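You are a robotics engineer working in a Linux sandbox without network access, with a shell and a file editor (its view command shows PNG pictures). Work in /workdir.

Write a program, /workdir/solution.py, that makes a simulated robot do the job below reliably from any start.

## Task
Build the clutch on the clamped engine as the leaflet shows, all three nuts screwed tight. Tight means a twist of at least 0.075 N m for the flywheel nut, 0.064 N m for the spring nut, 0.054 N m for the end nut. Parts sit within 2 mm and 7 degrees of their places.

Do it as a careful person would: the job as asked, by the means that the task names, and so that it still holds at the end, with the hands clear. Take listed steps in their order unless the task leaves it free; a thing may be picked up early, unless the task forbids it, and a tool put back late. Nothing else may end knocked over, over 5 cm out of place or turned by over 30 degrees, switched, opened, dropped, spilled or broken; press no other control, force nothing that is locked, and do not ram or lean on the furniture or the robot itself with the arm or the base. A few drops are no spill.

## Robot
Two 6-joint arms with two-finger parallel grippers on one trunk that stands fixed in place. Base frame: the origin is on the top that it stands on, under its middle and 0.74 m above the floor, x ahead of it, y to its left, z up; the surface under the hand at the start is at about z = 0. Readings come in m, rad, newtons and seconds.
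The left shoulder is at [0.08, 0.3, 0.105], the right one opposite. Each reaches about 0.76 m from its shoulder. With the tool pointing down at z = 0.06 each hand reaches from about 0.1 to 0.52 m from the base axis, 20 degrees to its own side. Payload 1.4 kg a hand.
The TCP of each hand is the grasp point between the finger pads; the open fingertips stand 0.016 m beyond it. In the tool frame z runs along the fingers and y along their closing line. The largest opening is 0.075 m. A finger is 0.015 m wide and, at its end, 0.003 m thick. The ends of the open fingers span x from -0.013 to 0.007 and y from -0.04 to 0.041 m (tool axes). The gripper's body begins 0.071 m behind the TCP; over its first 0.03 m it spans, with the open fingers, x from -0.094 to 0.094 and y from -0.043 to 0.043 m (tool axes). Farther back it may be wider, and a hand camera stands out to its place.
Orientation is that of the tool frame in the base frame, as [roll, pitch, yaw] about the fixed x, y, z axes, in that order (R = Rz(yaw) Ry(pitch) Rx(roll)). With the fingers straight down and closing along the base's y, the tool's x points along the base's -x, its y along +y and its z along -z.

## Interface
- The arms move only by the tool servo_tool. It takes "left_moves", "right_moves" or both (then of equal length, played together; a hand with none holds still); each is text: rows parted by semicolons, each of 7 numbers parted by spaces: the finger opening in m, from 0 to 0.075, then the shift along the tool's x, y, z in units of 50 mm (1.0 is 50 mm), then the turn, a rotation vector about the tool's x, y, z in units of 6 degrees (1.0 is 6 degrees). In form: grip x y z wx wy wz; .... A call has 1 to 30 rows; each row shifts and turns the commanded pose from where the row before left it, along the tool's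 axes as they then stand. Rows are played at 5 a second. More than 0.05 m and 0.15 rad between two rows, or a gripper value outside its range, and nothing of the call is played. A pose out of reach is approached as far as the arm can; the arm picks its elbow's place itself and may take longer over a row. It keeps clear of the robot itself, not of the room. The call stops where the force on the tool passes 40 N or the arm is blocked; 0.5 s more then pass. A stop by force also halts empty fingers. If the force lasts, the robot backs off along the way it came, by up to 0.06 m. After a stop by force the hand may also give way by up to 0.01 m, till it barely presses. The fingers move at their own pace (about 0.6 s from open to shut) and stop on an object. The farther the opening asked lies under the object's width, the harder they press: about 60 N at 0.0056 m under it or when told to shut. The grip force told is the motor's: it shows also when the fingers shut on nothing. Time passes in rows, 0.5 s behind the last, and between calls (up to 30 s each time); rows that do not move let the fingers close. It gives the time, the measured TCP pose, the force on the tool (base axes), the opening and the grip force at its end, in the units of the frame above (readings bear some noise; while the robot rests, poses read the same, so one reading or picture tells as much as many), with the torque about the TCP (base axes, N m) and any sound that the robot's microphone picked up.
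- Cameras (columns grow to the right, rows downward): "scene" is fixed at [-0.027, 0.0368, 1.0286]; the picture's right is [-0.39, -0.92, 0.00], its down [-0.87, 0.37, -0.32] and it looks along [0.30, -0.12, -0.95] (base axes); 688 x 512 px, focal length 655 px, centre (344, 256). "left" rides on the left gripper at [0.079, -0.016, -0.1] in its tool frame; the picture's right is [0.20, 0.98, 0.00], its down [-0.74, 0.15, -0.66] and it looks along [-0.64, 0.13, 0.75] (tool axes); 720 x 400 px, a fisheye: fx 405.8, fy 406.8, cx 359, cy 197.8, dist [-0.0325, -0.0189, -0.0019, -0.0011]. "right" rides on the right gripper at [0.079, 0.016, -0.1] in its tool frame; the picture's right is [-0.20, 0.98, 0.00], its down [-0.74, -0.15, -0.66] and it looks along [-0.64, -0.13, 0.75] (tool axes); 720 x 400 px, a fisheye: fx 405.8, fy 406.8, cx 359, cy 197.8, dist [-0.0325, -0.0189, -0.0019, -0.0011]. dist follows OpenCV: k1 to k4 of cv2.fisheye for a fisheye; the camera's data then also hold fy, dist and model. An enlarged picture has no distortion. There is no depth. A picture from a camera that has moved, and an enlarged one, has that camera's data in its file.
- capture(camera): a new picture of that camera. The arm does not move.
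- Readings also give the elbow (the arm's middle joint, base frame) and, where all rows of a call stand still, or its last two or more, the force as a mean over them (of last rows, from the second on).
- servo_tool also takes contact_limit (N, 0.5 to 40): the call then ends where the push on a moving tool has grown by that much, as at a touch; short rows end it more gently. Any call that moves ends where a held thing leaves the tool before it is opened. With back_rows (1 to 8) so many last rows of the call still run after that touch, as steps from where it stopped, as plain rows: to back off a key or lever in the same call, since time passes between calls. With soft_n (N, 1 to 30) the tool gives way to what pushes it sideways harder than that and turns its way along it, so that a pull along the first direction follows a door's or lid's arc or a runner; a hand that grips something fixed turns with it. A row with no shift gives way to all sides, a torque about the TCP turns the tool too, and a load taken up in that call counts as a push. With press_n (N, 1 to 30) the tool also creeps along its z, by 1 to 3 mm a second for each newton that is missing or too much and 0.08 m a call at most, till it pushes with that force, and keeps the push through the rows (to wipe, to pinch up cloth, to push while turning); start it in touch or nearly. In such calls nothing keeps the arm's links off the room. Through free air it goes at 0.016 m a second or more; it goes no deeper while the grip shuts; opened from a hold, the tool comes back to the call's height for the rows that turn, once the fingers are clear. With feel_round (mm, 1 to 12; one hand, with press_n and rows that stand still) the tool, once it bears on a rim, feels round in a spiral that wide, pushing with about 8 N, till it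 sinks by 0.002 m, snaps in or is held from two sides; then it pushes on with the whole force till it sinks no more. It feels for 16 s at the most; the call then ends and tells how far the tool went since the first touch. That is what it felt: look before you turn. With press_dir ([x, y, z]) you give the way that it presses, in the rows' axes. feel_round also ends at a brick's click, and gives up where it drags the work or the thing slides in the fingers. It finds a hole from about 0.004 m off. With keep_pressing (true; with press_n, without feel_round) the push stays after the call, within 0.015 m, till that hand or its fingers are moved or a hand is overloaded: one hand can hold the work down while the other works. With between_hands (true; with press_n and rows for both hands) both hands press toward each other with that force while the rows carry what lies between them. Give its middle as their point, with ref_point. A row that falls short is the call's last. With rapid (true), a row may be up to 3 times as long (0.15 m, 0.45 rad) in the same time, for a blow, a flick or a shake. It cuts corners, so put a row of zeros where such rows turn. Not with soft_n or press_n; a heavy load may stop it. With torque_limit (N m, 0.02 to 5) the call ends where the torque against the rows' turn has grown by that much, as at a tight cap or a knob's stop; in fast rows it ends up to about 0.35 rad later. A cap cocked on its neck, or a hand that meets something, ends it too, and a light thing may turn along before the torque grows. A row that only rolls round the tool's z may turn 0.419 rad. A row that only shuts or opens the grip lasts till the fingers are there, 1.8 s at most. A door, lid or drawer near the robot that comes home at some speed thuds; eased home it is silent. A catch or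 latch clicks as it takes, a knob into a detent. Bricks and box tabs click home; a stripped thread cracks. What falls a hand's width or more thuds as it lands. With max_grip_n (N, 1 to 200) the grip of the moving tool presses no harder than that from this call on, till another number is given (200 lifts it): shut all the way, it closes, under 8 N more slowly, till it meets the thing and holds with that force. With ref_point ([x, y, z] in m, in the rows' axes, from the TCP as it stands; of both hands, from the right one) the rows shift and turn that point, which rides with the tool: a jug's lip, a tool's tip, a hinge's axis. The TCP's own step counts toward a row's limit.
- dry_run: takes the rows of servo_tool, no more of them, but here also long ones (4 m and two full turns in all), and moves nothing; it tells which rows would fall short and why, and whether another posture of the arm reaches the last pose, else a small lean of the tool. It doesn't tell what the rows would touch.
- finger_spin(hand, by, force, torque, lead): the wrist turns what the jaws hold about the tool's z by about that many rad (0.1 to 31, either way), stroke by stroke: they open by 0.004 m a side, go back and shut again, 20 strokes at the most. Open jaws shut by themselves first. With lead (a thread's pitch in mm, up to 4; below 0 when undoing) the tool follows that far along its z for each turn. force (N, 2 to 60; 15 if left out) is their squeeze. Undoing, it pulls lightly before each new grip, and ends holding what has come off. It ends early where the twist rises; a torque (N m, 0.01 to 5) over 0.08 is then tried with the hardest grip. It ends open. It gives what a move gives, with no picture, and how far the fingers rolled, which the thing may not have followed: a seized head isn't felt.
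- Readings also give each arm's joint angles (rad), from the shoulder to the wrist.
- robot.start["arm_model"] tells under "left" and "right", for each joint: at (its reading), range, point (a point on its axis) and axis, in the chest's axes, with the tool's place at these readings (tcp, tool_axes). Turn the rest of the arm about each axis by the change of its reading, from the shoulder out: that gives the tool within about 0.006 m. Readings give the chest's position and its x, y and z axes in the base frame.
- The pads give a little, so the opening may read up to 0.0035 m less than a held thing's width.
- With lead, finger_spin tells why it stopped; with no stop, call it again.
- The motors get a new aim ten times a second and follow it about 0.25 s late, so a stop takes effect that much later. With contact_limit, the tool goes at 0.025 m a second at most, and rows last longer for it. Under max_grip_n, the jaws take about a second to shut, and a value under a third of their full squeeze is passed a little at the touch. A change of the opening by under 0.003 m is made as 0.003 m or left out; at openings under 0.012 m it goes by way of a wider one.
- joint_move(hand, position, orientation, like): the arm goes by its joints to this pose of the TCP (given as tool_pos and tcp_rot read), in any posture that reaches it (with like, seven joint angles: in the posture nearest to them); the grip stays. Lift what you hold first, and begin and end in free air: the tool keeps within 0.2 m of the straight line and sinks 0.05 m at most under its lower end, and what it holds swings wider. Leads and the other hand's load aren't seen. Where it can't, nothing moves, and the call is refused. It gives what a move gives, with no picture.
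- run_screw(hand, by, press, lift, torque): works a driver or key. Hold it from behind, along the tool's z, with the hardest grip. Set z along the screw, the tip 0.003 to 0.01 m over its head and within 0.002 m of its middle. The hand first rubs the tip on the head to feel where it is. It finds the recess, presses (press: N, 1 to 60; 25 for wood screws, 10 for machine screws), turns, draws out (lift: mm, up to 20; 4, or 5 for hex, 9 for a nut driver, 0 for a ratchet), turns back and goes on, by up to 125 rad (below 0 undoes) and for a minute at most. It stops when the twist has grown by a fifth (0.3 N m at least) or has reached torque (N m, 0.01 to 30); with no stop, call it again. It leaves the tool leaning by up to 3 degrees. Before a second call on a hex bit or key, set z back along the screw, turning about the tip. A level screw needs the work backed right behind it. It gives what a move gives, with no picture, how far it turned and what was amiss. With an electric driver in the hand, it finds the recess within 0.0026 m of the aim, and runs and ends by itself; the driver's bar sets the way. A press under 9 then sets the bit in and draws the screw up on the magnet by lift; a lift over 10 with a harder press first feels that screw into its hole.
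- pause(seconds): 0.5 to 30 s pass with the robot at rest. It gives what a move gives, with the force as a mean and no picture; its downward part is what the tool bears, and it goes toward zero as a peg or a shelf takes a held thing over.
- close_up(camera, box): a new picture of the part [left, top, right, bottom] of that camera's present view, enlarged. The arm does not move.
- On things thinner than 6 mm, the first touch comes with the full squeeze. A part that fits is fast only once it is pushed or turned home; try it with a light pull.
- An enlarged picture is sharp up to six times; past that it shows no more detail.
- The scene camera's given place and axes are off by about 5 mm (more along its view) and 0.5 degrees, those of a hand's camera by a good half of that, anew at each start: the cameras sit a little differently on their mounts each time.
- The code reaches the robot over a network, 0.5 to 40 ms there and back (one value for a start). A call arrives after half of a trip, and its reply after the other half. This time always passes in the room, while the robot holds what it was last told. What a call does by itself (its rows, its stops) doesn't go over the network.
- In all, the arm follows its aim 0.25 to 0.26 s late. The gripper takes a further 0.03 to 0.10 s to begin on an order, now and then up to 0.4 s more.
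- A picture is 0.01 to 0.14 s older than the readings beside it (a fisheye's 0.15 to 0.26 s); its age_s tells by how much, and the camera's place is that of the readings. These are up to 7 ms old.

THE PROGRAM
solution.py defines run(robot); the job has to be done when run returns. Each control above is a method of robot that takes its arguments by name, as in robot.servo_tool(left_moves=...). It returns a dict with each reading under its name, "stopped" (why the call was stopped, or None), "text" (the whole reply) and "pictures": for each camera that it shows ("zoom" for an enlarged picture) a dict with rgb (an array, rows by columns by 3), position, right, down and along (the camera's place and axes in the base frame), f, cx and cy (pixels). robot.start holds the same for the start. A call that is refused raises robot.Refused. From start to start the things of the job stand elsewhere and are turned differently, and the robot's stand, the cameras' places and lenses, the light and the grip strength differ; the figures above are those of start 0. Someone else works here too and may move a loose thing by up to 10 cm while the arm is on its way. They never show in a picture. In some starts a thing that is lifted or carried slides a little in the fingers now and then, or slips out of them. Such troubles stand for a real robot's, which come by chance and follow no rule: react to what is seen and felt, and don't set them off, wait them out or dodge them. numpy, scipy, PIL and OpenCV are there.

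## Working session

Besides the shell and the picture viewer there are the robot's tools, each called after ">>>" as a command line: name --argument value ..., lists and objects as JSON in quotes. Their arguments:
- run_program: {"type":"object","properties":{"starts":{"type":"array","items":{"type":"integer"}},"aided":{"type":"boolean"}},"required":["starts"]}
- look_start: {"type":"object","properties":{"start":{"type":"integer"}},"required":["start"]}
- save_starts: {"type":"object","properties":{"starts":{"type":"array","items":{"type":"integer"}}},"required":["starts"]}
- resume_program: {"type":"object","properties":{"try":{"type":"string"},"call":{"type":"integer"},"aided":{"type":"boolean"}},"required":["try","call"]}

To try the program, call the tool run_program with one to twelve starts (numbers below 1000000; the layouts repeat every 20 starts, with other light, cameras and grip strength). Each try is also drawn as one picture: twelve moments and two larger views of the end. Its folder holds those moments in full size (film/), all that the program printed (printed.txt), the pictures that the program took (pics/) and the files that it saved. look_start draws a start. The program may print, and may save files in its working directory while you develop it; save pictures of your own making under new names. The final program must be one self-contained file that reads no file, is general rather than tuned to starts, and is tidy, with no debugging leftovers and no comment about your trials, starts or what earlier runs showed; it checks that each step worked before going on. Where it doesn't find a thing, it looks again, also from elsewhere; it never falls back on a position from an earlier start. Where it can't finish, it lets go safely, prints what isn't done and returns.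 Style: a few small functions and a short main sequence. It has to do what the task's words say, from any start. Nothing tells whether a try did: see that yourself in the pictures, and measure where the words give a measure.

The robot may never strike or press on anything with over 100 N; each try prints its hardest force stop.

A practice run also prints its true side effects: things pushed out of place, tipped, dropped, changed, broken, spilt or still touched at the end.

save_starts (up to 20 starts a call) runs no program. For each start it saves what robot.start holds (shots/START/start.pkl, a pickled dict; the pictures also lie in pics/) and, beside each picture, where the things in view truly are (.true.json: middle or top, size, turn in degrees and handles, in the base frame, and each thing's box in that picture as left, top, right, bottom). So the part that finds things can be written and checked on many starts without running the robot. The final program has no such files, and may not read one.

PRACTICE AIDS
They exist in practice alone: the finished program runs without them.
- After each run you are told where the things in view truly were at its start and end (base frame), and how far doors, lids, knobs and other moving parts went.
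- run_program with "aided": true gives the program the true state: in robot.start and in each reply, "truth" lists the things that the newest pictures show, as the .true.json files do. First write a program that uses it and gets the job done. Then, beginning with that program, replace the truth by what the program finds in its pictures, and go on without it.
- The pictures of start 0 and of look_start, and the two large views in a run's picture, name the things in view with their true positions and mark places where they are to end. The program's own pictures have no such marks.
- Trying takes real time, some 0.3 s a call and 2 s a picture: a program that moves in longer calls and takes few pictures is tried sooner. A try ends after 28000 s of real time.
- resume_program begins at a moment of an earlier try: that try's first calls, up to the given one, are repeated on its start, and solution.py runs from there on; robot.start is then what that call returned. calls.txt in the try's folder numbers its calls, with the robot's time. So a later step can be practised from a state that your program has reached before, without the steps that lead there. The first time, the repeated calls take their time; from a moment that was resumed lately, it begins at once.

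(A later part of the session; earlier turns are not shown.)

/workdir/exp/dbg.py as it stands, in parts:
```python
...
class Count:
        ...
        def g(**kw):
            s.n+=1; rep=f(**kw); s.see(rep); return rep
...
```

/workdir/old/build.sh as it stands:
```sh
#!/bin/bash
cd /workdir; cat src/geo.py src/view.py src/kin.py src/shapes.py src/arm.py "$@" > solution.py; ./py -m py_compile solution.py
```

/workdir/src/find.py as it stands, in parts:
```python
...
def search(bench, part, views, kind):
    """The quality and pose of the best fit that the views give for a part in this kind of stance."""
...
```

```bash
cd /workdir; sed -n 1520,2038p solution.py
```

```text
        key = tuple(np.round(hand[2] if part not in KEYS else hand.ravel(), 4))
        if key not in known:
            known[key] = best_seat(bench, part, hand, 0.1)[0]
        return known[key]

    return best_grip(bench, part, T, after) if T[2, 2] > 0.7 else None


def upright_lean(hand):
    """The lean with which a hand with this pose on a part holds the part upright."""
    return np.pi / 2 if abs(hand[2, 1]) > 0.5 else np.arctan2(-hand[2, 0], -hand[2, 2])


def lying_lean(hand):
    """The lean with which a hand with this pose on a part holds the part on its side."""
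    return wrap(upright_lean(hand) - np.pi / 2, np.pi)


def tilt_left(hand, lean=upright_lean):
    """How far a part stays tilted when a hand with this pose on it leans as far as it can."""
    return abs(lean(hand) - np.clip(lean(hand), *LEANS))


def standing_grip(bench, part, T):
    """A grip with which a part can be stood on the mat, or None."""
    return best_grip(bench, part, T, lambda hand: 8 * tilt_left(hand) if tilt_left(hand) < 20 * DEG else np.inf)


def laying_grip(bench, part, T, gap):
    """A grip with which a part can at least be laid on the mat, or None."""
    return best_grip(bench, part, T, lambda hand: 8 * min(tilt_left(hand), tilt_left(hand, lying_lean)), gap)


def free_spots(bench):
    """Points of the mat with room round them, the handiest first."""
    points = GROUND[::7, ::7][bench.bare[::7, ::7] & bench.in_work_area(GROUND[::7, ::7])]
    room = clearance([thing for thing in bench.obstacles() if thing[2][0] < 1], points[:, None] + 4 * MM * EZ, 0)
    radius = np.linalg.norm((points - apply(bench.arm.base, bench.arm.chain.points[0]))[:, :2], axis=1)
    spots = []
    for i in np.argsort(0.15 * np.abs(radius - 0.3) - np.minimum(room, 0.07)):
        if room[i] > 0.03 and all(np.linalg.norm(points[i] - spot) > 0.04 for spot in spots):
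            spots.append(points[i])
    return spots[:8]


def best_lay(bench, part):
    """A pose on the mat for the part in hand from which the job can go on, standing if the grip allows."""
    arm, hand = bench.arm, inverse(bench.arm.held)
    stands = tilt_left(hand) < 24 * DEG
    lean = np.clip(upright_lean(hand) if stands else lying_lean(hand), *LEANS)
    lay = part.resting((leaning_hand(0, 0, lean) @ arm.held)[:3, :3])
    lay[2, 3] += max(0, -lowest_fingertip(lay @ hand))
    obstacles, best = bench.obstacles(), (np.inf, None)
    for spot in free_spots(bench):
        for T in (upright(spot, yaw) @ lay for yaw in np.arange(0, 360, 15) * DEG):
            poses, opening = [pose(EZ * z) @ T @ hand for z in (0.03, 0)], arm.width + 16 * MM
            cost = strain(arm, poses, obstacles, opening, 0.08, 0) + 3 * distrust(bench, poses[1])
            if cost < best[0] and arm.may_reach(*poses, opening):
                grip = direct_grip(bench, part, upright(spot, heading(T))) if stands else standing_grip(bench, part, T)
                best = min(best, (cost + (grip.cost if grip else 20), T), key=lambda found: found[0])
        if best[0] < 5:
            break
    if best[1] is None:
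        raise Trouble(f'there is no room to set the {part.name} down')
    return best[1]


# ---------------------------------------------------------------- taking and setting down

def travel(bench, T):
    bench.arm.correction = np.eye(4)
    bench.arm.travel(T, bench.obstacles() + [slab(30)])


def plan_grip(bench, part):
    T = bench.loose[part]
    grip = direct_grip(bench, part, T) or standing_grip(bench, part, T)
    grip = grip or laying_grip(bench, part, T, 0) or laying_grip(bench, part, T, -2 * MM)
    if grip is None:
        bench.misses[part].append(part.middle(bench.loose.pop(part)))
        raise Trouble(f'there is no way to grip the {part.name}')
    bench.last_pose = T @ grip.hand
    return grip


def look_in_hand(bench, threaded=False):
    """Measure how the part sits between the fingers; once it is threaded, things under it hide its turn."""
    arm, part = bench.arm, bench.arm.part
    guess, doubt = arm.pose @ arm.held, np.r_[[1.5 * MM] * 3, 0.04, 0.04, 0.015 if threaded else 0.1]
    view = arm.look(apply(guess, [[0, 0, 0], EZ * part.height]), part.radius + 7 * MM)

    def fit(guesses, reach, doubt):
        T, quality = match(view, part, guesses, reach, bench.covers(part), doubt)
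        return T, quality - 0.15 * max(abs(part.middle(inverse(arm.pose) @ T)[1]) / MM - 1.3, 0)

    T, quality = fit([guess], 3 * MM, doubt)
    if quality < 0.72:
        tips = [pose(EZ * 0.012, turn(EY * tip * DEG)) @ pose(-EZ * 0.012) for tip in range(-40, 41, 10)]
        tipped = [arm.pose @ tip @ arm.held for tip in tips]
        T, quality = best_fit([(T, quality + 0.05), fit(tipped, 8 * MM, 3 * doubt)])
    if quality < 0.55:
        raise Trouble(f'the {part.name} is not seen in the fingers')
    if part is SPRING:  # the fingers hide its sides, so the picture does not tell its distance
        ray = unit(part.middle(T) - view.pose[:3, 3])
        T = pose(ray * (ray @ (part.middle(guess) - part.middle(T)))) @ T
    held, middle = inverse(arm.pose) @ T, part.middle(inverse(arm.pose) @ T)
    square = turn_onto(held[:3, 2], held[:3, 2] * [1, 0, 1]) if abs(held[1, 2]) < 0.15 else np.eye(3)
    arm.held = pose(middle, square) @ pose(-middle) @ held


def close_on(arm, part, T):
    """Shut the fingers on a part at pose T."""
    arm.grip(0, max_grip_n=15 if part is SPRING else 50 if part in KEYS else 25)
    arm.grip(0)
    arm.part, arm.held = part, inverse(arm.pose) @ T


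def come_over(bench, part):
    """Take the open hand over a loose part and look at it; returns the grip, fitted to what is seen."""
    for _ in range(4):
        planned, grip = bench.loose[part], plan_grip(bench, part)
        bench.arm.grip(grip.opening)
        travel(bench, pose(grip.way) @ planned @ grip.hand)
        if np.hypot(*planned[:2, 3]) < 0.09:
            bench.fix()
        T = inspect(bench, part, 9 * MM)
        change = untwist(inverse(planned) @ T)
        if np.linalg.norm(change[:3]) < 7 * MM and np.linalg.norm(change[3:5]) < 6 * DEG and abs(change[5]) < 8 * DEG:
            break
    shifted = pose(part.middle(T) - part.middle(planned)) @ planned
    return grip._replace(hand=inverse(T) @ shifted @ grip.hand) if T[2, 2] < 0.7 else grip


def reach_round(bench, part, grip):
    """Lower the open fingers round a loose part, looking at it again on the way."""
    arm, T = bench.arm, bench.loose[part]
    near = pose(unit(grip.way) * np.clip(part.height - part.tips, 8 * MM, 12 * MM)) @ T @ grip.hand
    arm.glide(pose(grip.way) @ T @ grip.hand)
    if arm.glide(near, step=6 * MM, contact_limit=18):
        raise Trouble(f'something is in the way to the {part.name}')
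    arm.nudge(near)
    H = pose(part.middle(inspect(bench, part, 3 * MM)) - part.middle(T)) @ T @ grip.hand
    arm.glide(H, step=4 * MM)
    arm.settle(H, 0.8 * MM)
    if np.linalg.norm((arm.pose - H)[:3, 3] * [1, 1, 0.7]) > 3.5 * MM:
        raise Trouble(f'the fingers do not get round the {part.name}')


def pick(bench, part):
    """Take a loose part, lift it and see how it is held."""
    arm, grip = bench.arm, come_over(bench, part)
    above = pose(grip.way) @ bench.loose[part] @ grip.hand
    try:
        reach_round(bench, part, grip)
    except Trouble:
        arm.glide(above, step=6 * MM)
        raise
    close_on(arm, part, bench.loose.pop(part))
    arm.glide(pose(grip.way) @ arm.pose, step=6 * MM)
    look_in_hand(bench)


def open_up(arm, opening):
    arm.part, arm.command = None, arm.reading
    arm.grip(opening)


def set_down(bench):
    """Set the part in hand on a free spot of the mat."""
    arm, part = bench.arm, bench.arm.part
    T = best_lay(bench, part)
    H = bench.last_pose = T @ inverse(arm.held)
    travel(bench, pose(EZ * 0.03) @ H)
    arm.glide(pose(EZ * 4 * MM) @ H, step=6 * MM, contact_limit=10)
    arm.nudge(pose(EZ * 3 * MM) @ H)
    arm.glide(pose(-EZ * 4 * MM) @ H, step=2 * MM, rest=2)
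    open_up(arm, arm.width + 16 * MM)
    arm.glide(pose(EZ * 0.03) @ arm.pose, step=6 * MM)
    bench.loose[part] = upright([*T[:2, 3], 0], heading(T)) if T[2, 2] > 0.7 else T
    inspect(bench, part, 12 * MM)


# ---------------------------------------------------------------- building on the shaft

def line_up(bench, S, tolerance):
    """Bring the part in hand to pose S on the shaft's axis, by pictures of it and of the engine."""
    arm = bench.arm
    arm.glide(S @ inverse(arm.held), step=4 * MM)
    arm.nudge(S @ inverse(arm.held))
    look_in_hand(bench, S[2, 3] < TIP * MM)
    for k in range(5):
        bench.fix(learn=k == 0)
        off = untwist(inverse(S) @ arm.pose @ arm.held)
        if np.hypot(*off[:2]) < tolerance and np.abs(off[3:]).max() < 1.5 * DEG:
            return
        arm.settle(S @ inverse(arm.held), 0.5 * MM, 2)


def press_down(arm, S, z):
    """Lower the part in hand along S to the height z, tapping round if it catches; returns whether it got there."""
    def aim(height, side=(0, 0), yaw=0.0):
        return upright([*S[:2, 3] + side, height], heading(S) + yaw) @ inverse(arm.held)

    def height():
        return (arm.pose @ arm.held)[2, 3]

    def tap(k, size):
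        side = size * np.sin(0.05 + k / 10) * np.array([np.cos(0.6 * k), np.sin(0.6 * k)])
        return aim(height() + (-4 if k % 2 else 2) * MM, side, 55 * size * np.sin(0.41 * k))

    for size in (0, 1.2 * MM, 2.4 * MM):
        if size:
            arm.play([arm.chain.forward(arm.posture(tap(k, size), arm.q)) for k in range(30)])
        arm.glide(aim(z - 2 * MM), step=3 * MM, contact_limit=10)
        if height() < z + 2.5 * MM:
            return True
    return False


def lowest_reach(bench):
    """How low the foot of the part in hand can go before the fingertips land on what is built."""
    part = bench.arm.part
    tops = [other.seat + top * MM for other in bench.built for radius, top in other.body
            if radius * MM > part.girth / 2 + 0.5 * MM]
    return max(tops, default=NOSE * MM * (part is COLLET)) - lowest_fingertip(inverse(bench.arm.held))


def still_level(bench):
    """Whether the part in hand has not been tipped in the fingers."""
    before = bench.arm.held
    look_in_hand(bench, True)
    return angle_between(before[:3, 2], bench.arm.held[:3, 2]) < 4.5 * DEG


def start_thread(arm):
    """Turn the nut in hand a little onto its thread; returns whether it then holds against a light pull."""
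    foot = arm.pose @ arm.held
    turned = upright(0, -30 * DEG) @ arm.pose
    arm.glide(pose(-4 * MM * EZ) @ turned)
    arm.glide(pose(7 * MM * EZ) @ turned, step=3 * MM)
    rise = (arm.pose @ arm.held - foot)[2, 3]
    if rise < 2 * MM:
        arm.glide(turned, step=3 * MM)
    return rise < 2 * MM


def pass_edge(bench, yaw, side, edge, end, tolerance):
    """Take the part in hand past an edge on the shaft and on toward the height `end`; returns whether it passed."""
    arm = bench.arm
    S = upright(side * unit(arm.pose[:3, 0] * [1, 1, 0]) + EZ * (edge + 3.5 * MM), yaw)
    line_up(bench, S, tolerance)
    end = max(end, lowest_reach(bench))
    passed = press_down(arm, S, max(edge - 6 * MM, end))
    if passed and end < edge - 6 * MM:
        press_down(arm, upright(0, yaw), end)
    return passed


def take_down(bench, yaw, side):
    """Lower the part in hand from over the tip to its place, aiming to one side; returns whether it got there."""
    arm, part = bench.arm, bench.arm.part
    edges = [TIP * MM, *part.meets]
    for edge, following in zip(edges, part.meets):
        pass_edge(bench, yaw, 0, edge, following + 3.5 * MM, 0.9 * MM)
        if (arm.pose @ arm.held)[2, 3] > following + 7.5 * MM:
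            return False
    if not pass_edge(bench, yaw, side, edges[-1], rest_height(part), 0.55 * MM):
        return False
    return start_thread(arm) if part is END_NUT else part not in KEYS or still_level(bench)


def put_on_shaft(bench):
    """Thread the part in hand on the shaft and let it go in its place; returns whether that worked with this grip."""
    arm, part = bench.arm, bench.arm.part
    for side in np.array([0, 0, 1, -1, 2, -2]) * (0.4 * MM if part in KEYS else MM):
        hand = inverse(arm.held)
        cost, yaw = best_seat(bench, part, hand, 0.03)
        if cost == np.inf or tilt_left(hand) or abs(hand[2, 1]) > 0.1:
            break
        travel(bench, upright(EZ * OVER_TIP, yaw) @ hand)
        try:
            if take_down(bench, yaw, side):
                open_up(arm, arm.width + 12 * MM)
                return True
            back_off(bench)
        finally:
            if arm.part is None:
                bench.built[part] = upright(EZ * rest_height(part), yaw)
        look_in_hand(bench)
        if part in KEYS and not measure_key(bench, KEYS[part]):
            break
    return False


def measure_key(bench, key):
    """Find how the flywheel or the bell is turned now, as they spin easily; returns whether that is seen."""
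    top = PLATE if key is FLYWHEEL and PLATE in bench.built else key
    bench.fix()
    view = bench.arm.look([EZ * key.seat, EZ * (key.seat + key.height)], key.radius + 4 * MM)
    covers = [cover for cover in bench.covers(key)[1:] if cover[0] is not top.outline]
    guess = upright(EZ * top.seat, heading(bench.built[key]))
    T, quality = match(view, top, [guess], 2 * MM, covers, DOUBTS['threaded'])
    yaw, seen = heading(T), quality > 0.55 and np.linalg.norm(T[:3, 3] - EZ * top.seat) < 4 * MM
    if seen and key is FLYWHEEL:
        foot, yaws = T @ upright(EZ * (key.seat - top.seat), -yaw), np.arange(0, 180, 2) * DEG
        turns = [foot @ upright(0, a) for a in yaws]
        fits = best_shifts(view, pins_shape(top is PLATE), turns, 0.3 * MM, covers, 0.15 * MM)
        scores = sum(np.roll([score for score, _ in fits], k) for k in (-1, 0, 1)) / 3
        yaw, seen = yaws[scores.argmax()], scores.max() > 0.3
    if seen:
        bench.built[key] = upright(EZ * key.seat, yaw)
    return seen


def fit_on_shaft(bench, part, view, top, slant):
    """The pose and quality of the best fit of a part on the shaft up to the height `top`, level or at a slant."""
    tilts = [turn(slant * turn(EZ * side * np.pi / 4)[0]) for side in range(8 if slant else 1)]
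    spin = upright(0, heading(bench.built[part]))
    guesses = [pose(EZ * z, R) @ spin for z in np.arange(part.seat, top, 2.5 * MM) for R in tilts]
    doubt = DOUBTS['threaded'] + slant * np.r_[3 * MM, 3 * MM, 0, 0.4, 0.4, 0]
    T, quality = match(view, part, guesses, 2 * MM, bench.covers(part)[1:], doubt)
    eye, ray = view.pose[:3, 3], part.middle(T) - view.pose[:3, 3]
    middle = eye - ray * (eye[:2] @ ray[:2]) / (ray[:2] @ ray[:2])
    if slant:
        likely = np.hypot(*part.middle(T)[:2]) < 4.5 * MM and colour_of(bench, view, part, T) > 0.15
        return T, (quality - 0.08) * likely
    foot = middle[2] - part.height / 2
    return upright(EZ * foot, heading(T)), quality * (np.hypot(*middle[:2]) < 2.5 * MM and foot > part.seat - 5 * MM)


def measure_on_shaft(bench, part, may_slant=False):
    """Find how high a part sits on the shaft and how it is turned; returns whether it is seen there."""
    bench.fix(learn=True)
    for top in (max(bench.built[part][2, 3], part.seat) + 10 * MM, TIP * MM + 3 * MM):
        view = bench.arm.look([EZ * part.seat, EZ * (top + part.height)], part.radius + 4 * MM)
        T, quality = fit_on_shaft(bench, part, view, top, 0)
        if may_slant and quality < 0.78:
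            T, quality = best_fit([(T, quality), fit_on_shaft(bench, part, view, top, 16 * DEG)])
        if quality > 0.52:
            bench.built[part] = T
            return True
    return False


def sweep(arm, start, end, **options):
    """Turn the hand round the shaft; start and end give the fingertips' height, the yaw and the lean."""
    q, path = arm.q, []
    for z, yaw, lean in np.linspace(start, end, int(np.abs(np.subtract(end, start)) @ [15, 8, 8]) + 2)[1:]:
        q = arm.posture(hand_at(EZ * z, yaw, lean), q)
        path.append(arm.chain.forward(q))
    return arm.play(path, **options)


def round_shaft(bench):
    """The fingertips' height, the yaw and the lean of the hand at the shaft."""
    H, out = bench.arm.pose, bench.outward(np.zeros(3))
    return apply(H, EZ * FINGERTIP)[2], out + wrap(heading(H @ pose(R=DOWN)) - out), np.arcsin(-H[2, 0])


def widest_stroke(bench, z):
    """How far the hand can turn either way round the shaft with its fingertips at the height z, and its lean."""
    arm, out = bench.arm, bench.outward(np.zeros(3))
    for span, lean in ((1.7, 0), (1.7, 0.1), (1.35, 0.2), (1.0, 0.25), (0.7, 0.35)):
        if all(arm.chain.slack(arm.posture(hand_at(EZ * z, out + yaw, lean))) > 0.03 for yaw in (-span, 0, span)):
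            break
    return span, lean


def face_shaft(bench, z, side=0.0):
    """Turn the open hand round the shaft until its camera looks from the shoulder's side, or that far beside it."""
    sweep(bench.arm, round_shaft(bench), (z, bench.outward(np.zeros(3)) + side, max(widest_stroke(bench, z)[1], 0.1)))


def stroke(bench, part, z, force, limit):
    """Grip a nut with the fingertips at the height z and turn it clockwise.

    Returns how far it may have sunk, and whether the twist grew to the limit.
    """
    arm, out, (span, lean) = bench.arm, bench.outward(np.zeros(3)), widest_stroke(bench, z)
    start, sunk = (z, out + span, lean), PITCH * span / np.pi
    sweep(arm, round_shaft(bench), start)
    arm.settle(hand_at(EZ * z, out + span, lean), 1 * MM, 3)
    arm.grip(0, max_grip_n=force)
    arm.grip(0)
    stop = sweep(arm, start, (z - sunk, out - span, lean), torque_limit=limit)
    held = abs(arm.width - part.girth) < 3.5 * MM
    open_up(arm, part.girth + 13 * MM)
    return sunk * held, held and 'torque' in (stop or '')


def tighten(bench, part):
    """Screw a nut down, stroke by stroke, until the twist has twice grown well over what is asked."""
    z, limit, stops, idle = bench.built[part][2, 3], 1.5 * TIGHT[part], 0, 0
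    while stops < 2 and idle < 10:
        force = 1.5 * limit / (FRICTION * part.girth) * min(1.15 ** idle, 1.6)
        sunk, stopped = stroke(bench, part, z + part.tips + 1 * MM, force, limit)
        z, stops = max(z - sunk, part.seat), (stops + 1) * stopped
        idle += (z == part.seat or not sunk) and not stopped
    face_shaft(bench, z + part.tips + 1 * MM)
    if not measure_on_shaft(bench, part) or bench.built[part][2, 3] > part.seat + 2.2 * MM or stops < 2:
        raise Trouble(f'the {part.name} is not tight yet')


def leave_shaft(bench):
    """Open the fingers wide and rise over the shaft's tip."""
    arm = bench.arm
    arm.grip(0.055)
    z, yaw, lean = round_shaft(bench)
    H = pose(EZ * max(OVER_TIP + 3 * MM - z, 0)) @ arm.pose
    if arm.chain.slack(arm.posture(H, arm.q)) > 0:
        arm.glide(H, step=10 * MM)
    else:
        sweep(arm, (z, yaw, lean), (OVER_TIP + 3 * MM, bench.outward(np.zeros(3)), 0.3))


def seen_on_shaft(bench, part):
    """Look for a part on the shaft, if need be from other sides too."""
    for side in (0, 0.7, -0.7):
        z, _, lean = round_shaft(bench)
        if side or lean < -0.1:
            face_shaft(bench, z, side)
        if measure_on_shaft(bench, part, True):
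            return True
    return False


def secure(bench, part):
    """See that a part has come to its place on the shaft, and screw it tight if it is a nut."""
    bench.arm.grip(part.girth + 20 * MM)
    if not seen_on_shaft(bench, part):
        del bench.built[part]
        raise Trouble(f'the {part.name} is not on the shaft')
    if bench.built[part][2, 3] > rest_height(part) + 2.5 * MM or angle_between(bench.built[part][:3, 2], EZ) > 7 * DEG:
        bench.loose[part] = bench.built.pop(part)
        raise Trouble(f'the {part.name} has not come down to its place')
    if part in TIGHT:
        bench.arm.correction = np.eye(4)
        tighten(bench, part)
    if part in (FLYWHEEL_NUT, PLATE):
        measure_key(bench, FLYWHEEL)


def back_off(bench):
    """If the hand is round the shaft, take it, and what it holds, up over the tip."""
    arm = bench.arm
    if np.hypot(*apply(arm.pose, EZ * FINGERTIP)[:2]) > 20 * MM:
        return
    if arm.part:
        arm.glide(pose(EZ * max(OVER_TIP - (arm.pose @ arm.held)[2, 3], 0)) @ arm.pose, step=6 * MM)
    else:
        leave_shaft(bench)


def advance(bench, part):
    """Take the next step with a part; returns whether it is done."""
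    arm = bench.arm
    if arm.part:
        set_down(bench)
        if part in KEYS:
            travel(bench, hand_at(EZ * OVER_TIP, bench.outward(np.zeros(3)), 0.3))
            measure_key(bench, KEYS[part])
    if part not in bench.built:
        if part not in bench.loose:
            locate(bench, part)
        pick(bench, part)
        if not put_on_shaft(bench):
            return False
    secure(bench, part)
    return True


def install(bench, part):
    """Get one part to its place, starting over from wherever a mishap leaves it."""
    deadline = bench.arm.reply['t'] + 1800
    for _ in range(20):
        try:
            back_off(bench)
            if advance(bench, part):
                return
        except (Trouble, bench.arm.robot.Refused) as trouble:
            print(f'Trying again: {trouble}.')
            bench.failed_poses.append(bench.last_pose)
        if bench.arm.reply['t'] > deadline:
            break
    raise Trouble(f'the {part.name} could not be fitted')


def withdraw(bench):
    """Set down whatever is still in the fingers and take the hand well clear of the work."""
    arm = bench.arm
    place = apply(arm.base, [0.25, -0.3, 0.195])
    for _ in range(4):
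        try:
            back_off(bench)
            if arm.part:
                set_down(bench)
            travel(bench, leaning_hand(place, bench.outward(place), 15 * DEG))
            return
        except (Trouble, arm.robot.Refused) as trouble:
            print(f'Trying again: {trouble}.')
    print('Not done: taking the hand away.')


def run(robot):
    arm = Arm(robot, 'right')
    arm.take(robot.pause(seconds=0.5))
    arm.command = arm.reading
    bench, to_do = Bench(arm), list(PARTS)
    try:
        bench.find_engine()
        bench.circle_engine()
        bench.list_lookouts()
        while to_do:
            install(bench, to_do[0])
            to_do.pop(0)
        print('The clutch is built and its three nuts are tight.')
    except (Trouble, robot.Refused) as trouble:
        print(f'Stopped: {trouble}. Not done: {", ".join(part.name for part in to_do)}.')
    withdraw(bench)
```

```bash
cd /workdir; ls; ls exp src; cat build.sh; cat exp/j1.py | head -120
```

```text
__pycache__
arm0.py
build.sh
cam.py
dev.py
ed.py
exp
final.sh
kin.py
lg
mont.py
old
pics
py
runs
shots
solution.py
src
start0
v
exp:
base.py
base2.py
base3.py
cal_engine.py
cal_engine2.py
cal_fing.py
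cal_parts.py
cal_parts2.py
cal_parts3.py
dbg.py
e1.py
e10.py
e11.py
e12.py
e13.py
e14.py
e2.py
e3.py
e4.py
e5.py
e6.py
e7.py
e8.py
e9.py
eng_T.pkl
eng_T2.pkl
eng_T3.pkl
fit_arm.py
fit_poses.py
grid.py
j1.py
j2.py
k1.py
k2.py
poses.pkl
r1.py
r2.py
r3.py
s1.py
showparts.py
top.py
w1.py
w2.py

src:
arm.py
bench.py
find.py
geo.py
head.py
job.py
kin.py
main.py
shapes.py
view.py
#!/bin/bash
cd /workdir; cat src/geo.py src/view.py src/kin.py src/shapes.py src/arm.py src/bench.py src/find.py $(ls src/job.py 2>/dev/null) exp/dbg.py "$@" > solution.py; ./py -m py_compile solution.py
def run(robot):
    robot=Count(robot); arm=Arm(robot,'right'); arm.take(robot.pause(seconds=0.5)); arm.command=arm.reading
    b=Bench(arm); b.find_engine(); b.circle_engine(); set_origin(arm); b.list_lookouts()
    go(b,0)
```

```bash
cd /workdir; grep -n "stroke\|tight" runs/050_start288/log.txt | head -70; head -5 runs/052_start579/calls.txt | cut -c1-200
```

```text
120:[197 341]   stroke 1.7 0 48 0.112 None 0.011 48.0 yaw -97 [  0.15  -0.02 109.76] [ -0.04  -1.29 110.01] 110.8 <z99 y129 t0>
121:[205 362]   stroke 1.7 0 48 0.112 None 0.011 50.5 yaw -97 [ -0.87   0.11 111.17] [ -0.93  -0.2  110.1 ] 110.3 <z98 y-66 t0>
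122:[213 384]   stroke 1.7 0 48 0.112 None 0.01 47.5 yaw -97 [ -0.53   1.23 110.24] [ -0.14  -0.93 109.51] 109.9 <z98 y100 t0>
123:[220 404]   stroke 1.7 0 48 0.112 None 0.011 44.6 yaw -97 [  0.45  -0.1  110.66] [ -0.37  -0.56 109.89] 109.5 <z97 y-93 t0>
124:[227 425]   stroke 1.7 0 48 0.112 None 0.011 49.9 yaw -97 [ -0.48   0.37 108.58] [ -0.64  -0.65 108.11] 109.0 <z97 y73 t0>
125:[235 451]   stroke 1.7 0 48 0.112 None 0.01 46.3 yaw -97 [ -0.73  -0.39 107.81] [ -1.14   0.03 108.  ] 108.6 <z97 y-121 t0>
126:[243 474]   stroke 1.7 0 48 0.112 None 0.011 47.0 yaw -97 [ -0.23   0.06 107.96] [ -0.67  -0.31 107.12] 108.2 <z96 y46 t0>
127:[249 494]   stroke 1.7 0 48 0.112 None 0.011 46.8 yaw -97 [  0.57  -0.38 108.68] [ -1.13   0.34 107.26] 107.7 <z96 y-145 t0>
128:[255 514]   stroke 1.7 0 48 0.112 None 0.011 50.0 yaw -97 [  0.57  -0.38 107.02] [ -0.71  -0.22 106.59] 107.3 <z95 y20 t0>
129:[262 535]   stroke 1.7 0 48 0.112 None 0.011 40.4 yaw -97 [  0.06  -0.37 108.17] [ -0.43  -0.43 107.5 ] 106.9 <z95 y-174 t0>
130:[269 556]   stroke 1.7 0 48 0.112 None 0.011 47.7 yaw -96 [ -0.39  -0.86 105.99] [ -0.63  -0.33 106.81] 106.4 <z94 y-6 t0>
132:[276 572]   stroke 1.7 0 48 0.112 row 5  0.011 44.3 yaw 70 [ -0.07  -0.31 107.47] [  0.29  -0.58 107.36] 106.0 <z94 y-35 t0>
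134:[283 581]   stroke 1.7 0 48 0.112 row 3  0.011 46.5 yaw 91 [  0.66   0.68 105.95] [ -0.7    0.63 105.87] 105.6 <z94 y-35 t0>
250:[501 856]   stroke 1.7 0 25 0.096 None 0.019 26.8 yaw -97 [  0.24  -0.51 120.65] [ -0.18  -0.48 121.68] 120.5 <z118 y113 t0>
251:[509 877]   stroke 1.7 0 25 0.096 None 0.019 21.9 yaw -97 [  0.11   0.71 121.51] [ -0.06  -0.79 120.17] 120.0 <z117 y-81 t0>
252:[516 899]   stroke 1.7 0 25 0.096 None 0.019 26.9 yaw -97 [ -0.42  -0.08 118.53] [ -0.09  -0.98 119.18] 119.6 <z117 y87 t0>
253:[522 918]   stroke 1.7 0 25 0.096 None 0.019 21.7 yaw -97 [ -0.62   0.41 119.82] [ -0.67  -0.07 119.07] 119.2 <z117 y-107 t0>
254:[528 938]   stroke 1.7 0 25 0.096 None 0.019 21.2 yaw -96 [ -0.06  -0.38 119.04] [ -0.79  -0.22 118.28] 118.7 <z116 y61 t0>
255:[535 961]   stroke 1.7 0 25 0.096 None 0.019 21.3 yaw -97 [  0.16   0.49 118.29] [ -0.33  -0.55 117.59] 118.3 <z116 y-133 t0>
256:[543 984]   stroke 1.7 0 25 0.096 None 0.019 21.3 yaw -97 [ -0.93   0.34 118.03] [  0.53  -1.77 117.08] 117.9 <z115 y34 t0>
257:[551 1008]   stroke 1.7 0 25 0.096 None 0.019 26.7 yaw -97 [ -0.2    0.79 118.47] [ -0.81   0.25 117.38] 117.4 <z115 y-160 t0>
258:[558 1029]   stroke 1.7 0 25 0.096 None 0.019 21.8 yaw -97 [ -0.24  -0.24 116.74] [ -0.69   0.13 117.43] 117.0 <z114 y6 t0>
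259:[564 1051]   stroke 1.7 0 25 0.096 None 0.019 21.3 yaw -97 [  0.79  -0.17 117.28] [ -0.23  -0.4  116.26] 116.6 <z114 y176 t0>
260:[570 1070]   stroke 1.7 0 25 0.096 None 0.019 22.0 yaw -97 [ -0.04  -0.29 116.64] [ -0.61   0.35 115.88] 116.1 <z113 y-19 t0>
262:[578 1090]   stroke 1.7 0 25 0.096 row 8  0.019 22.3 yaw 57 [ -1.19  -0.1  116.66] [ -0.56   0.99 116.41] 115.7 <z113 y-52 t0>
264:[585 1100]   stroke 1.7 0 25 0.096 row 2  0.019 21.8 yaw 95 [ -0.28  -0.14 115.1 ] [ -0.48   0.38 115.64] 115.3 <z113 y-47 t0>
341:[741 1305]   stroke 1.35 0.2 29 0.081 None 0.014 27.0 yaw -77 [ -0.55   0.98 147.79] [  0.83  -1.21 147.8 ] 147.5 <z143 y82 t0>
342:[748 1323]   stroke 1.35 0.2 29 0.081 None 0.014 26.5 yaw -77 [ -0.95   1.32 147.09] [  1.65  -2.21 147.01] 147.1 <z143 y-71 t0>
343:[755 1341]   stroke 1.35 0.2 29 0.081 None 0.014 26.4 yaw -77 [ -0.87   1.22 147.59] [  0.56  -1.27 146.79] 146.8 <z142 y132 t0>
344:[762 1359]   stroke 1.35 0.2 29 0.081 None 0.014 26.1 yaw -77 [ -0.79   1.7  146.6 ] [  0.91  -1.73 145.9 ] 146.4 <z142 y-22 t0>
345:[769 1377]   stroke 1.35 0.2 29 0.081 None 0.014 28.3 yaw -77 [ -0.69   1.41 146.11] [  1.1   -2.13 145.7 ] 146.1 <z142 y-178 t0>
346:[775 1394]   stroke 1.35 0.2 29 0.081 None 0.014 26.9 yaw -77 [  0.11   1.07 147.17] [  0.72  -1.22 146.57] 145.8 <z141 y30 t0>
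347:[783 1414]   stroke 1.35 0.2 29 0.081 None 0.014 26.7 yaw -77 [ -1.16   0.52 145.68] [  0.75  -1.34 146.  ] 145.4 <z141 y-121 t0>
348:[789 1431]   stroke 1.35 0.2 29 0.081 None 0.014 27.0 yaw -77 [  0.11   1.27 145.97] [  0.84  -1.39 145.69] 145.1 <z141 y86 t0>
349:[795 1448]   stroke 1.35 0.2 29 0.081 None 0.014 26.7 yaw -77 [ -0.82   0.65 145.06] [  0.19  -0.76 144.39] 144.7 <z140 y-68 t0>
350:[802 1466]   stroke 1.35 0.2 29 0.081 None 0.014 27.9 yaw -77 [ -0.88   1.69 143.34] [  0.57  -1.29 142.29] 144.4 <z140 y134 t0>
351:[810 1485]   stroke 1.35 0.2 29 0.081 None 0.014 26.9 yaw -77 [ -1.1    1.39 143.31] [  1.9   -2.64 143.7 ] 144.0 <z140 y-21 t0>
352:[816 1502]   stroke 1.35 0.2 29 0.081 None 0.014 27.0 yaw -77 [ -0.21   1.88 144.87] [  0.71  -1.57 144.69] 143.7 <z139 y-175 t0>
353:[822 1519]   stroke 1.35 0.2 29 0.081 None 0.014 27.4 yaw -77 [ -1.01   1.52 142.53] [  0.59  -1.38 142.21] 143.3 <z139 y33 t0>
355:[828 1537]   stroke 1.35 0.2 29 0.081 row 19 0.014 26.1 yaw -51 [  0.05   0.68 143.2 ] [ -0.39  -0.69 143.55] 143.0 <z139 y-91 t0>
357:[835 1550]   stroke 1.35 0.2 29 0.081 row 3  0.014 26.6 yaw 68 [ -0.54   0.98 141.37] [ -0.52   1.17 141.68] 142.7 <z139 y-93 t0>
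1 1.1 s pause
2 1.1 s close_up
3 2.7 s servo_tool
4 2.7 s dry_run
5 6.8 s servo_tool
```

```bash
cd /workdir; cat exp/dbg.py | head -150; cat > /tmp/a.py <<'E'
import glob,re
for f in sorted(glob.glob('runs/04[5-9]_*/log.txt')+glob.glob('runs/050_*/log.txt')):
    L=[l for l in open(f) if 'stroke' in l and '<z' in l]
    out=[]
    prev=None
    groups=[];g=[]
    for l in L:
        lim=l.split('stroke')[1].split()[3]
        if prev and lim!=prev: groups.append(g); g=[]
        prev=lim
        m=re.search(r'<z(\d+) y(-?\d+)',l)
        g.append((int(m[2]),'row' in l))
    groups.append(g)
    print(f[5:18],' | '.join(' '.join(f"{a}{'*' if s else ''}" for a,s in g[-4:]) for g in groups))
E
./py /tmp/a.py
```

```text
import pickle, time
np.set_printoptions(precision=2,suppress=True,linewidth=200)
LOG=[None]; NP=[0]; U6=np.r_[[MM]*3,[DEG]*3]; ROBOT=[None]; T0=time.time()
def note(*a):
    if LOG[0] is None: LOG[0]=open('log.txt','w')
    r=ROBOT[0]; print(f'[{r.n} {r.t:.0f}]' if r else '',*[round(float(x),3) if isinstance(x,float) else x for x in a],file=LOG[0],flush=True)
def pack(v):
    d=dict(jpg=cv2.imencode('.jpg',v.rgb[:,:,::-1],[1,97,cv2.IMWRITE_JPEG_SAMPLING_FACTOR,cv2.IMWRITE_JPEG_SAMPLING_FACTOR_444])[1],position=v.pose[:3,3],right=v.pose[:3,0],down=v.pose[:3,1],along=v.pose[:3,2],f=v.focal[0],fy=v.focal[1],cx=v.centre[0],cy=v.centre[1],covers=[((c.half-0.4)*2*MM,T) for c,T in v.covers])
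    if v.dist is not None: d.update(dist=v.dist,model='fisheye')
    return d
def unpack(d):
    v=View(dict(d,rgb=cv2.imdecode(d['jpg'],1)[:,:,::-1].copy())); v.covers=[(Fingers(w),T) for w,T in d['covers']]; v.meta=d; return v
TEST=None
def said(reply): return ' | '.join(l for l in reply['text'].split('\n') if not l.startswith(('left_','right_','t:','chest','truth')))[:400]
def keep(v,what,**meta):
    meta.update(truth=ROBOT[0].truth.get(meta.get('name')),origin=ORIGIN[0],call=ROBOT[0].n)
    NP[0]+=1; pickle.dump(dict(pack(v),what=what,**meta),open(f'pic{NP[0]:03d}.pkl','wb')); return v
class Count:
    def __init__(s,r,n=0): s._r=r; s.n=n; s.t=0; s.start=r.start; s.Refused=r.Refused; s.truth={}; s.see(r.start); ROBOT[0]=s
    def see(s,rep):
        s.t=rep.get('t',s.t)
        for x in rep.get('truth',[]) or []: s.truth[x['name']]=x
    def __getattr__(s,k):
        f=getattr(s._r,k)
        def g(**kw):
            s.n+=1; rep=f(**kw); s.see(rep); return rep
        return g
ORIGIN=[None]
def set_origin(arm):
    e=apply(inverse(arm.base),np.zeros(3)); ORIGIN[0]=np.array([.335+.05*round((e[0]-.335)/.05),-.130+.05*round((e[1]+.130)/.05),0])
def truth_of(part):
    t=ROBOT[0].truth.get(part.name) if ROBOT[0] else None
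    return '' if t is None else f"<z{t['foot_top_z'][0]*1000:.0f} y{t['yaw']:.0f} t{t['tilt']}>"
def versus(part,T):
    t=ROBOT[0].truth.get(part.name) if ROBOT[0] else None
    if t is None or ORIGIN[0] is None: return ''
    e=(part.middle(T)+ORIGIN[0]-t['centre'])/MM
    return f"<err {e[0]:.1f} {e[1]:.1f} {e[2]:.1f} yaw {wrap(heading(T)-t['yaw']*DEG,part.period)/DEG if part.period else 0:.0f} z{t['foot_top_z'][0]*1000:.0f} t{t['tilt']}>"
def save_state(b,tag):
    r=ROBOT[0]; nm=lambda d:{p.name:v for p,v in d.items()}
    A={k:v for k,v in b.arm.__dict__.items() if k not in('robot','chain','lens','part')}
    B={k:v for k,v in b.__dict__.items() if k not in('arm','views','loose','built','misses')}
    pickle.dump((A,b.arm.part and b.arm.part.name,B,nm(b.loose),nm(b.built),nm(b.misses),r.n,r.truth,NP[0],r.start,ORIGIN[0]),open(f'state_{tag}.pkl','wb')); note('STATE',tag,'call',r.n,'real',round(time.time()-T0),'cpu',round(time.process_time()))
def load_state(robot,path):
    A,held,B,loose,built,misses,n,tr,NP[0],first,ORIGIN[0]=pickle.load(open(path,'rb')); N={p.name:p for p in PARTS}; un=lambda d:{N[k]:v for k,v in d.items()}
    r=Count(robot,n); r.start=first; r.truth={**tr,**r.truth}; arm=Arm(r,'right'); arm.__dict__.update(A); arm.part=N.get(held)
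    b=Bench(arm); b.__dict__.update(B); b.loose,b.built,b.misses=un(loose),un(built),un(misses); return b
def go(b,first,last=11):
    import traceback
    try:
        for i,part in list(enumerate(PARTS))[first:last]:
            install(b,part); save_state(b,f'{i+1:02d}')
        withdraw(b); note('DONE')
    except Exception: note(traceback.format_exc()); print(traceback.format_exc()[-300:])
045_start122/ 78 -118 -147* -144* | -165 1 -33* -27* | 110 -82 -90* -90*
045_start144/ -1 167 134* 135* | 163 -30 -61* -60* | 123 -31 -92* -89*
045_start165/ 136 -59 -90* -87* | 158 -36 -67* -64* | 108 -3 -105* -102*
045_start187/ 
045_start208/ -143 23 -2* -2* | 175 -21 -51* -47* | -168 39 -89* -90*
045_start229/ 100 -94 -122* -122* | 175 -19 -63* -63* | 95 -96 -118* -115*
045_start251/ 57 -137 -162* -166* | 156 -37 -69* -69* | 120 7 -95* -96*
046_start187/ -44 120 91* 95*
047_start187/ 
048_start132/ 135 -57 -90* -90* | -170 -5 -43* -48* | 91 -99 -106* -106*
048_start153/ 99 -93 -134* -131* | 175 -17 -54* -53*
048_start174/ 107 -86 -118* -116* | 169 -27 -60* -55* | 80 -113 -115* -115*
048_start196/ 165 -28 -66* -62* | 171 -20 -59* -58* | 87 -103 -115* -115*
048_start218/ 133 -63 -90* -88* | 175 -19 -49* -49* | -85 79 -111* -106*
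048_start239/ 147 -44 -79* -79* | 138 -57 -92* -91* | 108 -82 -90* -90*
048_start267/ -27 141 105* 105* | 175 -19 -59* -59* | -179 28 -101* -101*
049_start153/ 
050_start282/ 108 -85 -117* -114* | -163 2 -30* -31* | 110 -83 -90* -89*
050_start285/ 139 -55 -90* -90* | 171 -21 -53* -53* | 109 -2 -106* -104*
050_start288/ -174 -6 -35* -35* | 176 -19 -52* -47* | -175 33 -91* -93*
050_start289/ 100 -95 -124* -124* | 162 -28 -63* -63* | 80 -112 -121* -118*
050_start291/ 54 -138 -175* -175* | 155 -36 -68* -68* | 122 8 -95* -97*
050_start292/ 90 -101 -137* -137* | -166 0 -35* -35* | 103 -91 -108* -108*
050_start293/ 96 -97 -133* -132* | 175 -16 -53* -53* | 61 -131 -142* -142*
```

```bash
cd /workdir; grep -l torque exp/*.py; for f in $(grep -l torque exp/e1[0-4].py exp/[jkrsw]*.py); do echo "## $f"; cat $f | cut -c1-260 | head -40; done; ls runs | head -80 | tr '\n' ' '
```

```text
exp/base3.py
exp/e10.py
exp/e11.py
exp/e9.py
exp/j2.py
exp/k2.py
## exp/e10.py
def run(robot):
    A,W=load_state(robot,'/workdir/runs/015_start0/state_ready.pkl'); part=SPRING_NUT
    az=np.arctan2(W['E'][1,3]+0.3,W['E'][0,3]-0.06); z=0.1178; a0,a1=az+1.75,az-1.75
    A.correction=np.eye(4); A.grip(0.036)
    for a,b in ((az,a1),(a1,az),(az,a0)):
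        sweep(A,W,part,z,a,b,0); A.nudge(W['E']@upright(EZ*z)@grasp(part,b,0)); learn_engine(A,W)
    U=W['E']@upright(EZ*z)
    for k in range(18):
        A.nudge(W['E']@upright(EZ*z)@grasp(part,a0,0)); A.grip(0,max_grip_n=15); A.grip(0); w=A.width
        why=sweep(A,W,part,z,a0,a1,0,-0.0005); e=untwist(inverse(W['E']@upright(EZ*z)@grasp(part,a1,0))@A.pose)/U6; tq=A.reply['right_torque']; F=A.force
        A.grip(0.030); sweep(A,W,part,z,a1,a0,0)
        U,q=fit_part(A,part,U,np.r_[[1*MM]*2,1*MM,0.01,0.01,0.1],3*MM,on_engine(W),save='placed' if k%4==0 else None); t=A.robot.truth[part.name]; l=untwist(inverse(W['E'])@U)/U6
        log(k,why,w,'end err',e,tq,F,'| fit',round(q,2),l[:3],t['yaw'],t['foot_top_z'],A.robot.truth['blue flywheel']['yaw']); z=t['foot_top_z'][0]
## exp/e11.py
def run(robot):
    A,W=load_state(robot,'/workdir/runs/015_start0/state_ready.pkl'); part=SPRING_NUT; A.take(robot.start); A.command=A.reading; A.opening=0.03
    az=np.arctan2(W['E'][1,3]+0.3,W['E'][0,3]-0.06); z=0.113; a0=az+1.75; A.correction=np.eye(4); U=W['E']@upright(EZ*z)
    sweep(A,W,part,z,a0,az+0.6,0); a0=az+0.6
    for F in (0,5,10,15,25,40,60,200):
        A.nudge(W['E']@upright(EZ*z)@grasp(part,a0,0))
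        if F: A.grip(0,max_grip_n=F); A.grip(0)
        w=A.width; ff=A.reply['right_finger_force']; out=[]; a=a0
        for k in range(8):
            sweep(A,W,part,z,a,a-0.15,0); a-=0.15; r=A.reply
            out.append((r['right_torque'][2],(A.chain.solve(A.command,A.q)-A.q)[5]/DEG))
            if 'sound' in r['text'] or 'crack' in r['text']: log(brief(r['text']))
        A.grip(0.030); sweep(A,W,part,z,a,a0,0); A.look(); t=A.robot.truth[part.name]; out=np.array(out)
        log(F,ff,w,'tz',out[:,0],out[2:,0].mean().round(3),'lag',out[2:,1].mean().round(2),t['yaw'],t['foot_top_z'],A.robot.truth['blue flywheel']['yaw'])
## exp/j2.py
def TEST(b,part,z,force,limit):
    note('TEST')
    for f,l in ((1,1.3),(1,1.6),(1,2.0),(1.3,1.6),(1.3,2.0)): stroke(b,part,z,force*f,limit*l)
    if part is FLYWHEEL_NUT:
        A=b.arm; out=b.outward(np.zeros(3))
        for l in (0.02,0.04,0.06):
            s=z+0.011,out+SPAN,0; sweep(A,round_shaft(b),s); A.nudge(hand_at(EZ*s[0],*s[1:])); st=sweep(A,s,(s[0],out-SPAN,0),torque_limit=l); note('  empty',l,st and st[:20])
def run(robot):
    robot=Count(robot); arm=Arm(robot,'right'); arm.take(robot.pause(seconds=0.5)); arm.command=arm.reading
    b=Bench(arm); b.find_engine(); b.circle_engine(); set_origin(arm); b.list_lookouts()
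    go(b,0)
## exp/k2.py
def run(robot):
    b=load_state(robot,'/workdir/runs/032_start8/state_06.pkl'); A=b.arm; r=A.robot
    A.take(r.pause(seconds=0.5)); A.command=A.reading; A.opening=A.width; b.loose.pop(SPRING_NUT); b.built[SPRING_NUT]=upright(EZ*0.1162,0)
    out=b.outward(np.zeros(3))
    def snap(tag):
        seen,v=b.see_hand(); note(tag,'model',apply(A.pose,EZ*FINGERTIP)/MM,'seen',None if seen is None else apply(seen,EZ*FINGERTIP)/MM,A.width,A.force,truth_of(SPRING_NUT))
        keep(A.look([EZ*0.11,EZ*0.135],0.02),tag)
    for k in range(4):
        z=0.1182; start=(z,out+1.7,0)
        sweep(A,round_shaft(b),start); A.nudge(hand_at(EZ*z,out+1.7,0)); snap('open')
        A.grip(0,max_grip_n=25); snap('g1'); A.grip(0); snap('g2')
        sweep(A,start,(z-0.0004,out-1.7,0),torque_limit=0.096); snap('end'); open_up(A,14*MM)
002_start5 003_start5 004_start7 005_start7 006_start5 007_start9 008_start12 008_start5 008_start8 009_start12 009_start7 010_start0 011_start0 012_start0 013_start0 014_start0 015_start0 016_start0 017_start0 018_start0 019_start0 020_start0 021_start0 022_start0 023_start2 023_start9 024_start12 024_start15 024_start16 024_start19 024_start3 024_start8 024_start9 025_start0 025_start3 026_start0 026_start3 027_start0 027_start3 028_start0 028_start3 029_start0 029_start12 029_start15 029_start9 030_start1 030_start15 030_start2 030_start4 030_start5 030_start6 031_start0 032_start10 032_start11 032_start13 032_start14 032_start16 032_start7 032_start8 033_start8 034_start11 034_start17 034_start18 034_start3 034_start7 034_start8 034_start9 035_start17 036_start104 036_start17 036_start20 036_start39 036_start52 036_start61 036_start82 037_start0 037_start17 037_start23 037_start46 037_start61 
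```

```bash
cd /workdir; grep -n "STATE" runs/050_start288/log.txt runs/050_start282/log.txt; sed -n 128,137p runs/050_start288/log.txt | cut -c1-330; sed -n 258,267p runs/050_start288/log.txt | cut -c1-330; cat exp/j2.py
```

```text
runs/050_start288/log.txt:70:[87 153] STATE 01 call 87 real 200 cpu 36
runs/050_start288/log.txt:91:[130 213] STATE 02 call 130 real 276 cpu 42
runs/050_start288/log.txt:139:[289 586] STATE 03 call 289 real 540 cpu 58
runs/050_start288/log.txt:168:[335 641] STATE 04 call 335 real 613 cpu 65
runs/050_start288/log.txt:197:[390 701] STATE 05 call 390 real 673 cpu 71
runs/050_start288/log.txt:237:[455 788] STATE 06 call 455 real 772 cpu 76
runs/050_start288/log.txt:267:[589 1105] STATE 07 call 589 real 991 cpu 80
runs/050_start288/log.txt:281:[617 1146] STATE 08 call 617 real 1033 cpu 85
runs/050_start288/log.txt:303:[664 1197] STATE 09 call 664 real 1089 cpu 91
runs/050_start288/log.txt:326:[704 1247] STATE 10 call 704 real 1142 cpu 95
runs/050_start288/log.txt:360:[839 1554] STATE 11 call 839 real 1311 cpu 100
runs/050_start282/log.txt:97:[103 169] STATE 01 call 103 real 220 cpu 35
runs/050_start282/log.txt:113:[135 219] STATE 02 call 135 real 279 cpu 41
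runs/050_start282/log.txt:158:[285 570] STATE 03 call 285 real 524 cpu 55
runs/050_start282/log.txt:192:[342 634] STATE 04 call 342 real 609 cpu 62
runs/050_start282/log.txt:220:[391 704] STATE 05 call 391 real 677 cpu 68
runs/050_start282/log.txt:247:[439 759] STATE 06 call 439 real 735 cpu 72
runs/050_start282/log.txt:279:[556 1056] STATE 07 call 556 real 947 cpu 76
runs/050_start282/log.txt:294:[586 1101] STATE 08 call 586 real 990 cpu 81
runs/050_start282/log.txt:314:[622 1146] STATE 09 call 622 real 1036 cpu 85
runs/050_start282/log.txt:340:[665 1196] STATE 10 call 665 real 1094 cpu 91
runs/050_start282/log.txt:370:[782 1488] STATE 11 call 782 real 1259 cpu 94
[255 514]   stroke 1.7 0 48 0.112 None 0.011 50.0 yaw -97 [  0.57  -0.38 107.02] [ -0.71  -0.22 106.59] 107.3 <z95 y20 t0>
[262 535]   stroke 1.7 0 48 0.112 None 0.011 40.4 yaw -97 [  0.06  -0.37 108.17] [ -0.43  -0.43 107.5 ] 106.9 <z95 y-174 t0>
[269 556]   stroke 1.7 0 48 0.112 None 0.011 47.7 yaw -96 [ -0.39  -0.86 105.99] [ -0.63  -0.33 106.81] 106.4 <z94 y-6 t0>
[276 572]   STOP stopped in row 5 (right hand): the torque grew by the amount asked; the commanded pose is now the measured one right joints allow a turn about the tool's z of: [3.316, -0.873] | head pan, tilt: [-0.113, 1.033] | stopped in row 5 (right hand): the torque grew by the amount asked; the commanded pose is now the mea
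[276 572]   stroke 1.7 0 48 0.112 row 5  0.011 44.3 yaw 70 [ -0.07  -0.31 107.47] [  0.29  -0.58 107.36] 106.0 <z94 y-35 t0>
[283 581]   STOP stopped in row 3 (right hand): the torque grew by the amount asked; the commanded pose is now the measured one right joints allow a turn about the tool's z of: [3.665, -0.524] | head pan, tilt: [-0.113, 1.033] | stopped in row 3 (right hand): the torque grew by the amount asked; the commanded pose is now the mea
[283 581]   stroke 1.7 0 48 0.112 row 3  0.011 46.5 yaw 91 [  0.66   0.68 105.95] [ -0.7    0.63 105.87] 105.6 <z94 y-35 t0>
[286 586]   engine 0.92 [ 0.37  1.01 -0.74 -0.43  0.14 -2.28]
[287 586]   on shaft flywheel nut 0 0.96 0.44 [  0.3    0.45  94.9    0.19  -0.06 147.26] z 95.5 <err 0.0 0.0 1.2 yaw 2 z94 t0>
[288 586]   engine 0.93 [ 0.17  0.04  0.52  0.22 -0.1   2.01]
[558 1029]   stroke 1.7 0 25 0.096 None 0.019 21.8 yaw -97 [ -0.24  -0.24 116.74] [ -0.69   0.13 117.43] 117.0 <z114 y6 t0>
[564 1051]   stroke 1.7 0 25 0.096 None 0.019 21.3 yaw -97 [  0.79  -0.17 117.28] [ -0.23  -0.4  116.26] 116.6 <z114 y176 t0>
[570 1070]   stroke 1.7 0 25 0.096 None 0.019 22.0 yaw -97 [ -0.04  -0.29 116.64] [ -0.61   0.35 115.88] 116.1 <z113 y-19 t0>
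[578 1090]   STOP stopped in row 8 (right hand): the torque grew by the amount asked; the commanded pose is now the measured one right joints allow a turn about the tool's z of: [3.142, -1.047] | head pan, tilt: [-0.113, 1.033] | stopped in row 8 (right hand): the torque grew by the amount asked; the commanded pose is now the me
[578 1090]   stroke 1.7 0 25 0.096 row 8  0.019 22.3 yaw 57 [ -1.19  -0.1  116.66] [ -0.56   0.99 116.41] 115.7 <z113 y-52 t0>
[585 1100]   STOP stopped in row 2 (right hand): the torque grew by the amount asked; the commanded pose is now the measured one right joints allow a turn about the tool's z of: [3.84, -0.349] | head pan, tilt: [-0.113, 1.033] | stopped in row 2 (right hand): the torque grew by the amount asked; the commanded pose is now the mea
[585 1100]   stroke 1.7 0 25 0.096 row 2  0.019 21.8 yaw 95 [ -0.28  -0.14 115.1 ] [ -0.48   0.38 115.64] 115.3 <z113 y-47 t0>
[588 1105]   engine 0.92 [-0.05 -0.06  0.27 -0.41  0.14 -2.57]
[589 1105]   on shaft spring nut 0 0.74 0.97 [  0.87  -0.18 113.65  -0.37  -0.19  23.76] z 114.4 <err 0.0 0.0 1.4 yaw 0 z113 t0>
[589 1105] STATE 07 call 589 real 991 cpu 80
def TEST(b,part,z,force,limit):
    note('TEST')
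    for f,l in ((1,1.3),(1,1.6),(1,2.0),(1.3,1.6),(1.3,2.0)): stroke(b,part,z,force*f,limit*l)
    if part is FLYWHEEL_NUT:
        A=b.arm; out=b.outward(np.zeros(3))
        for l in (0.02,0.04,0.06):
            s=z+0.011,out+SPAN,0; sweep(A,round_shaft(b),s); A.nudge(hand_at(EZ*s[0],*s[1:])); st=sweep(A,s,(s[0],out-SPAN,0),torque_limit=l); note('  empty',l,st and st[:20])
def run(robot):
    robot=Count(robot); arm=Arm(robot,'right'); arm.take(robot.pause(seconds=0.5)); arm.command=arm.reading
    b=Bench(arm); b.find_engine(); b.circle_engine(); set_origin(arm); b.list_lookouts()
    go(b,0)
```

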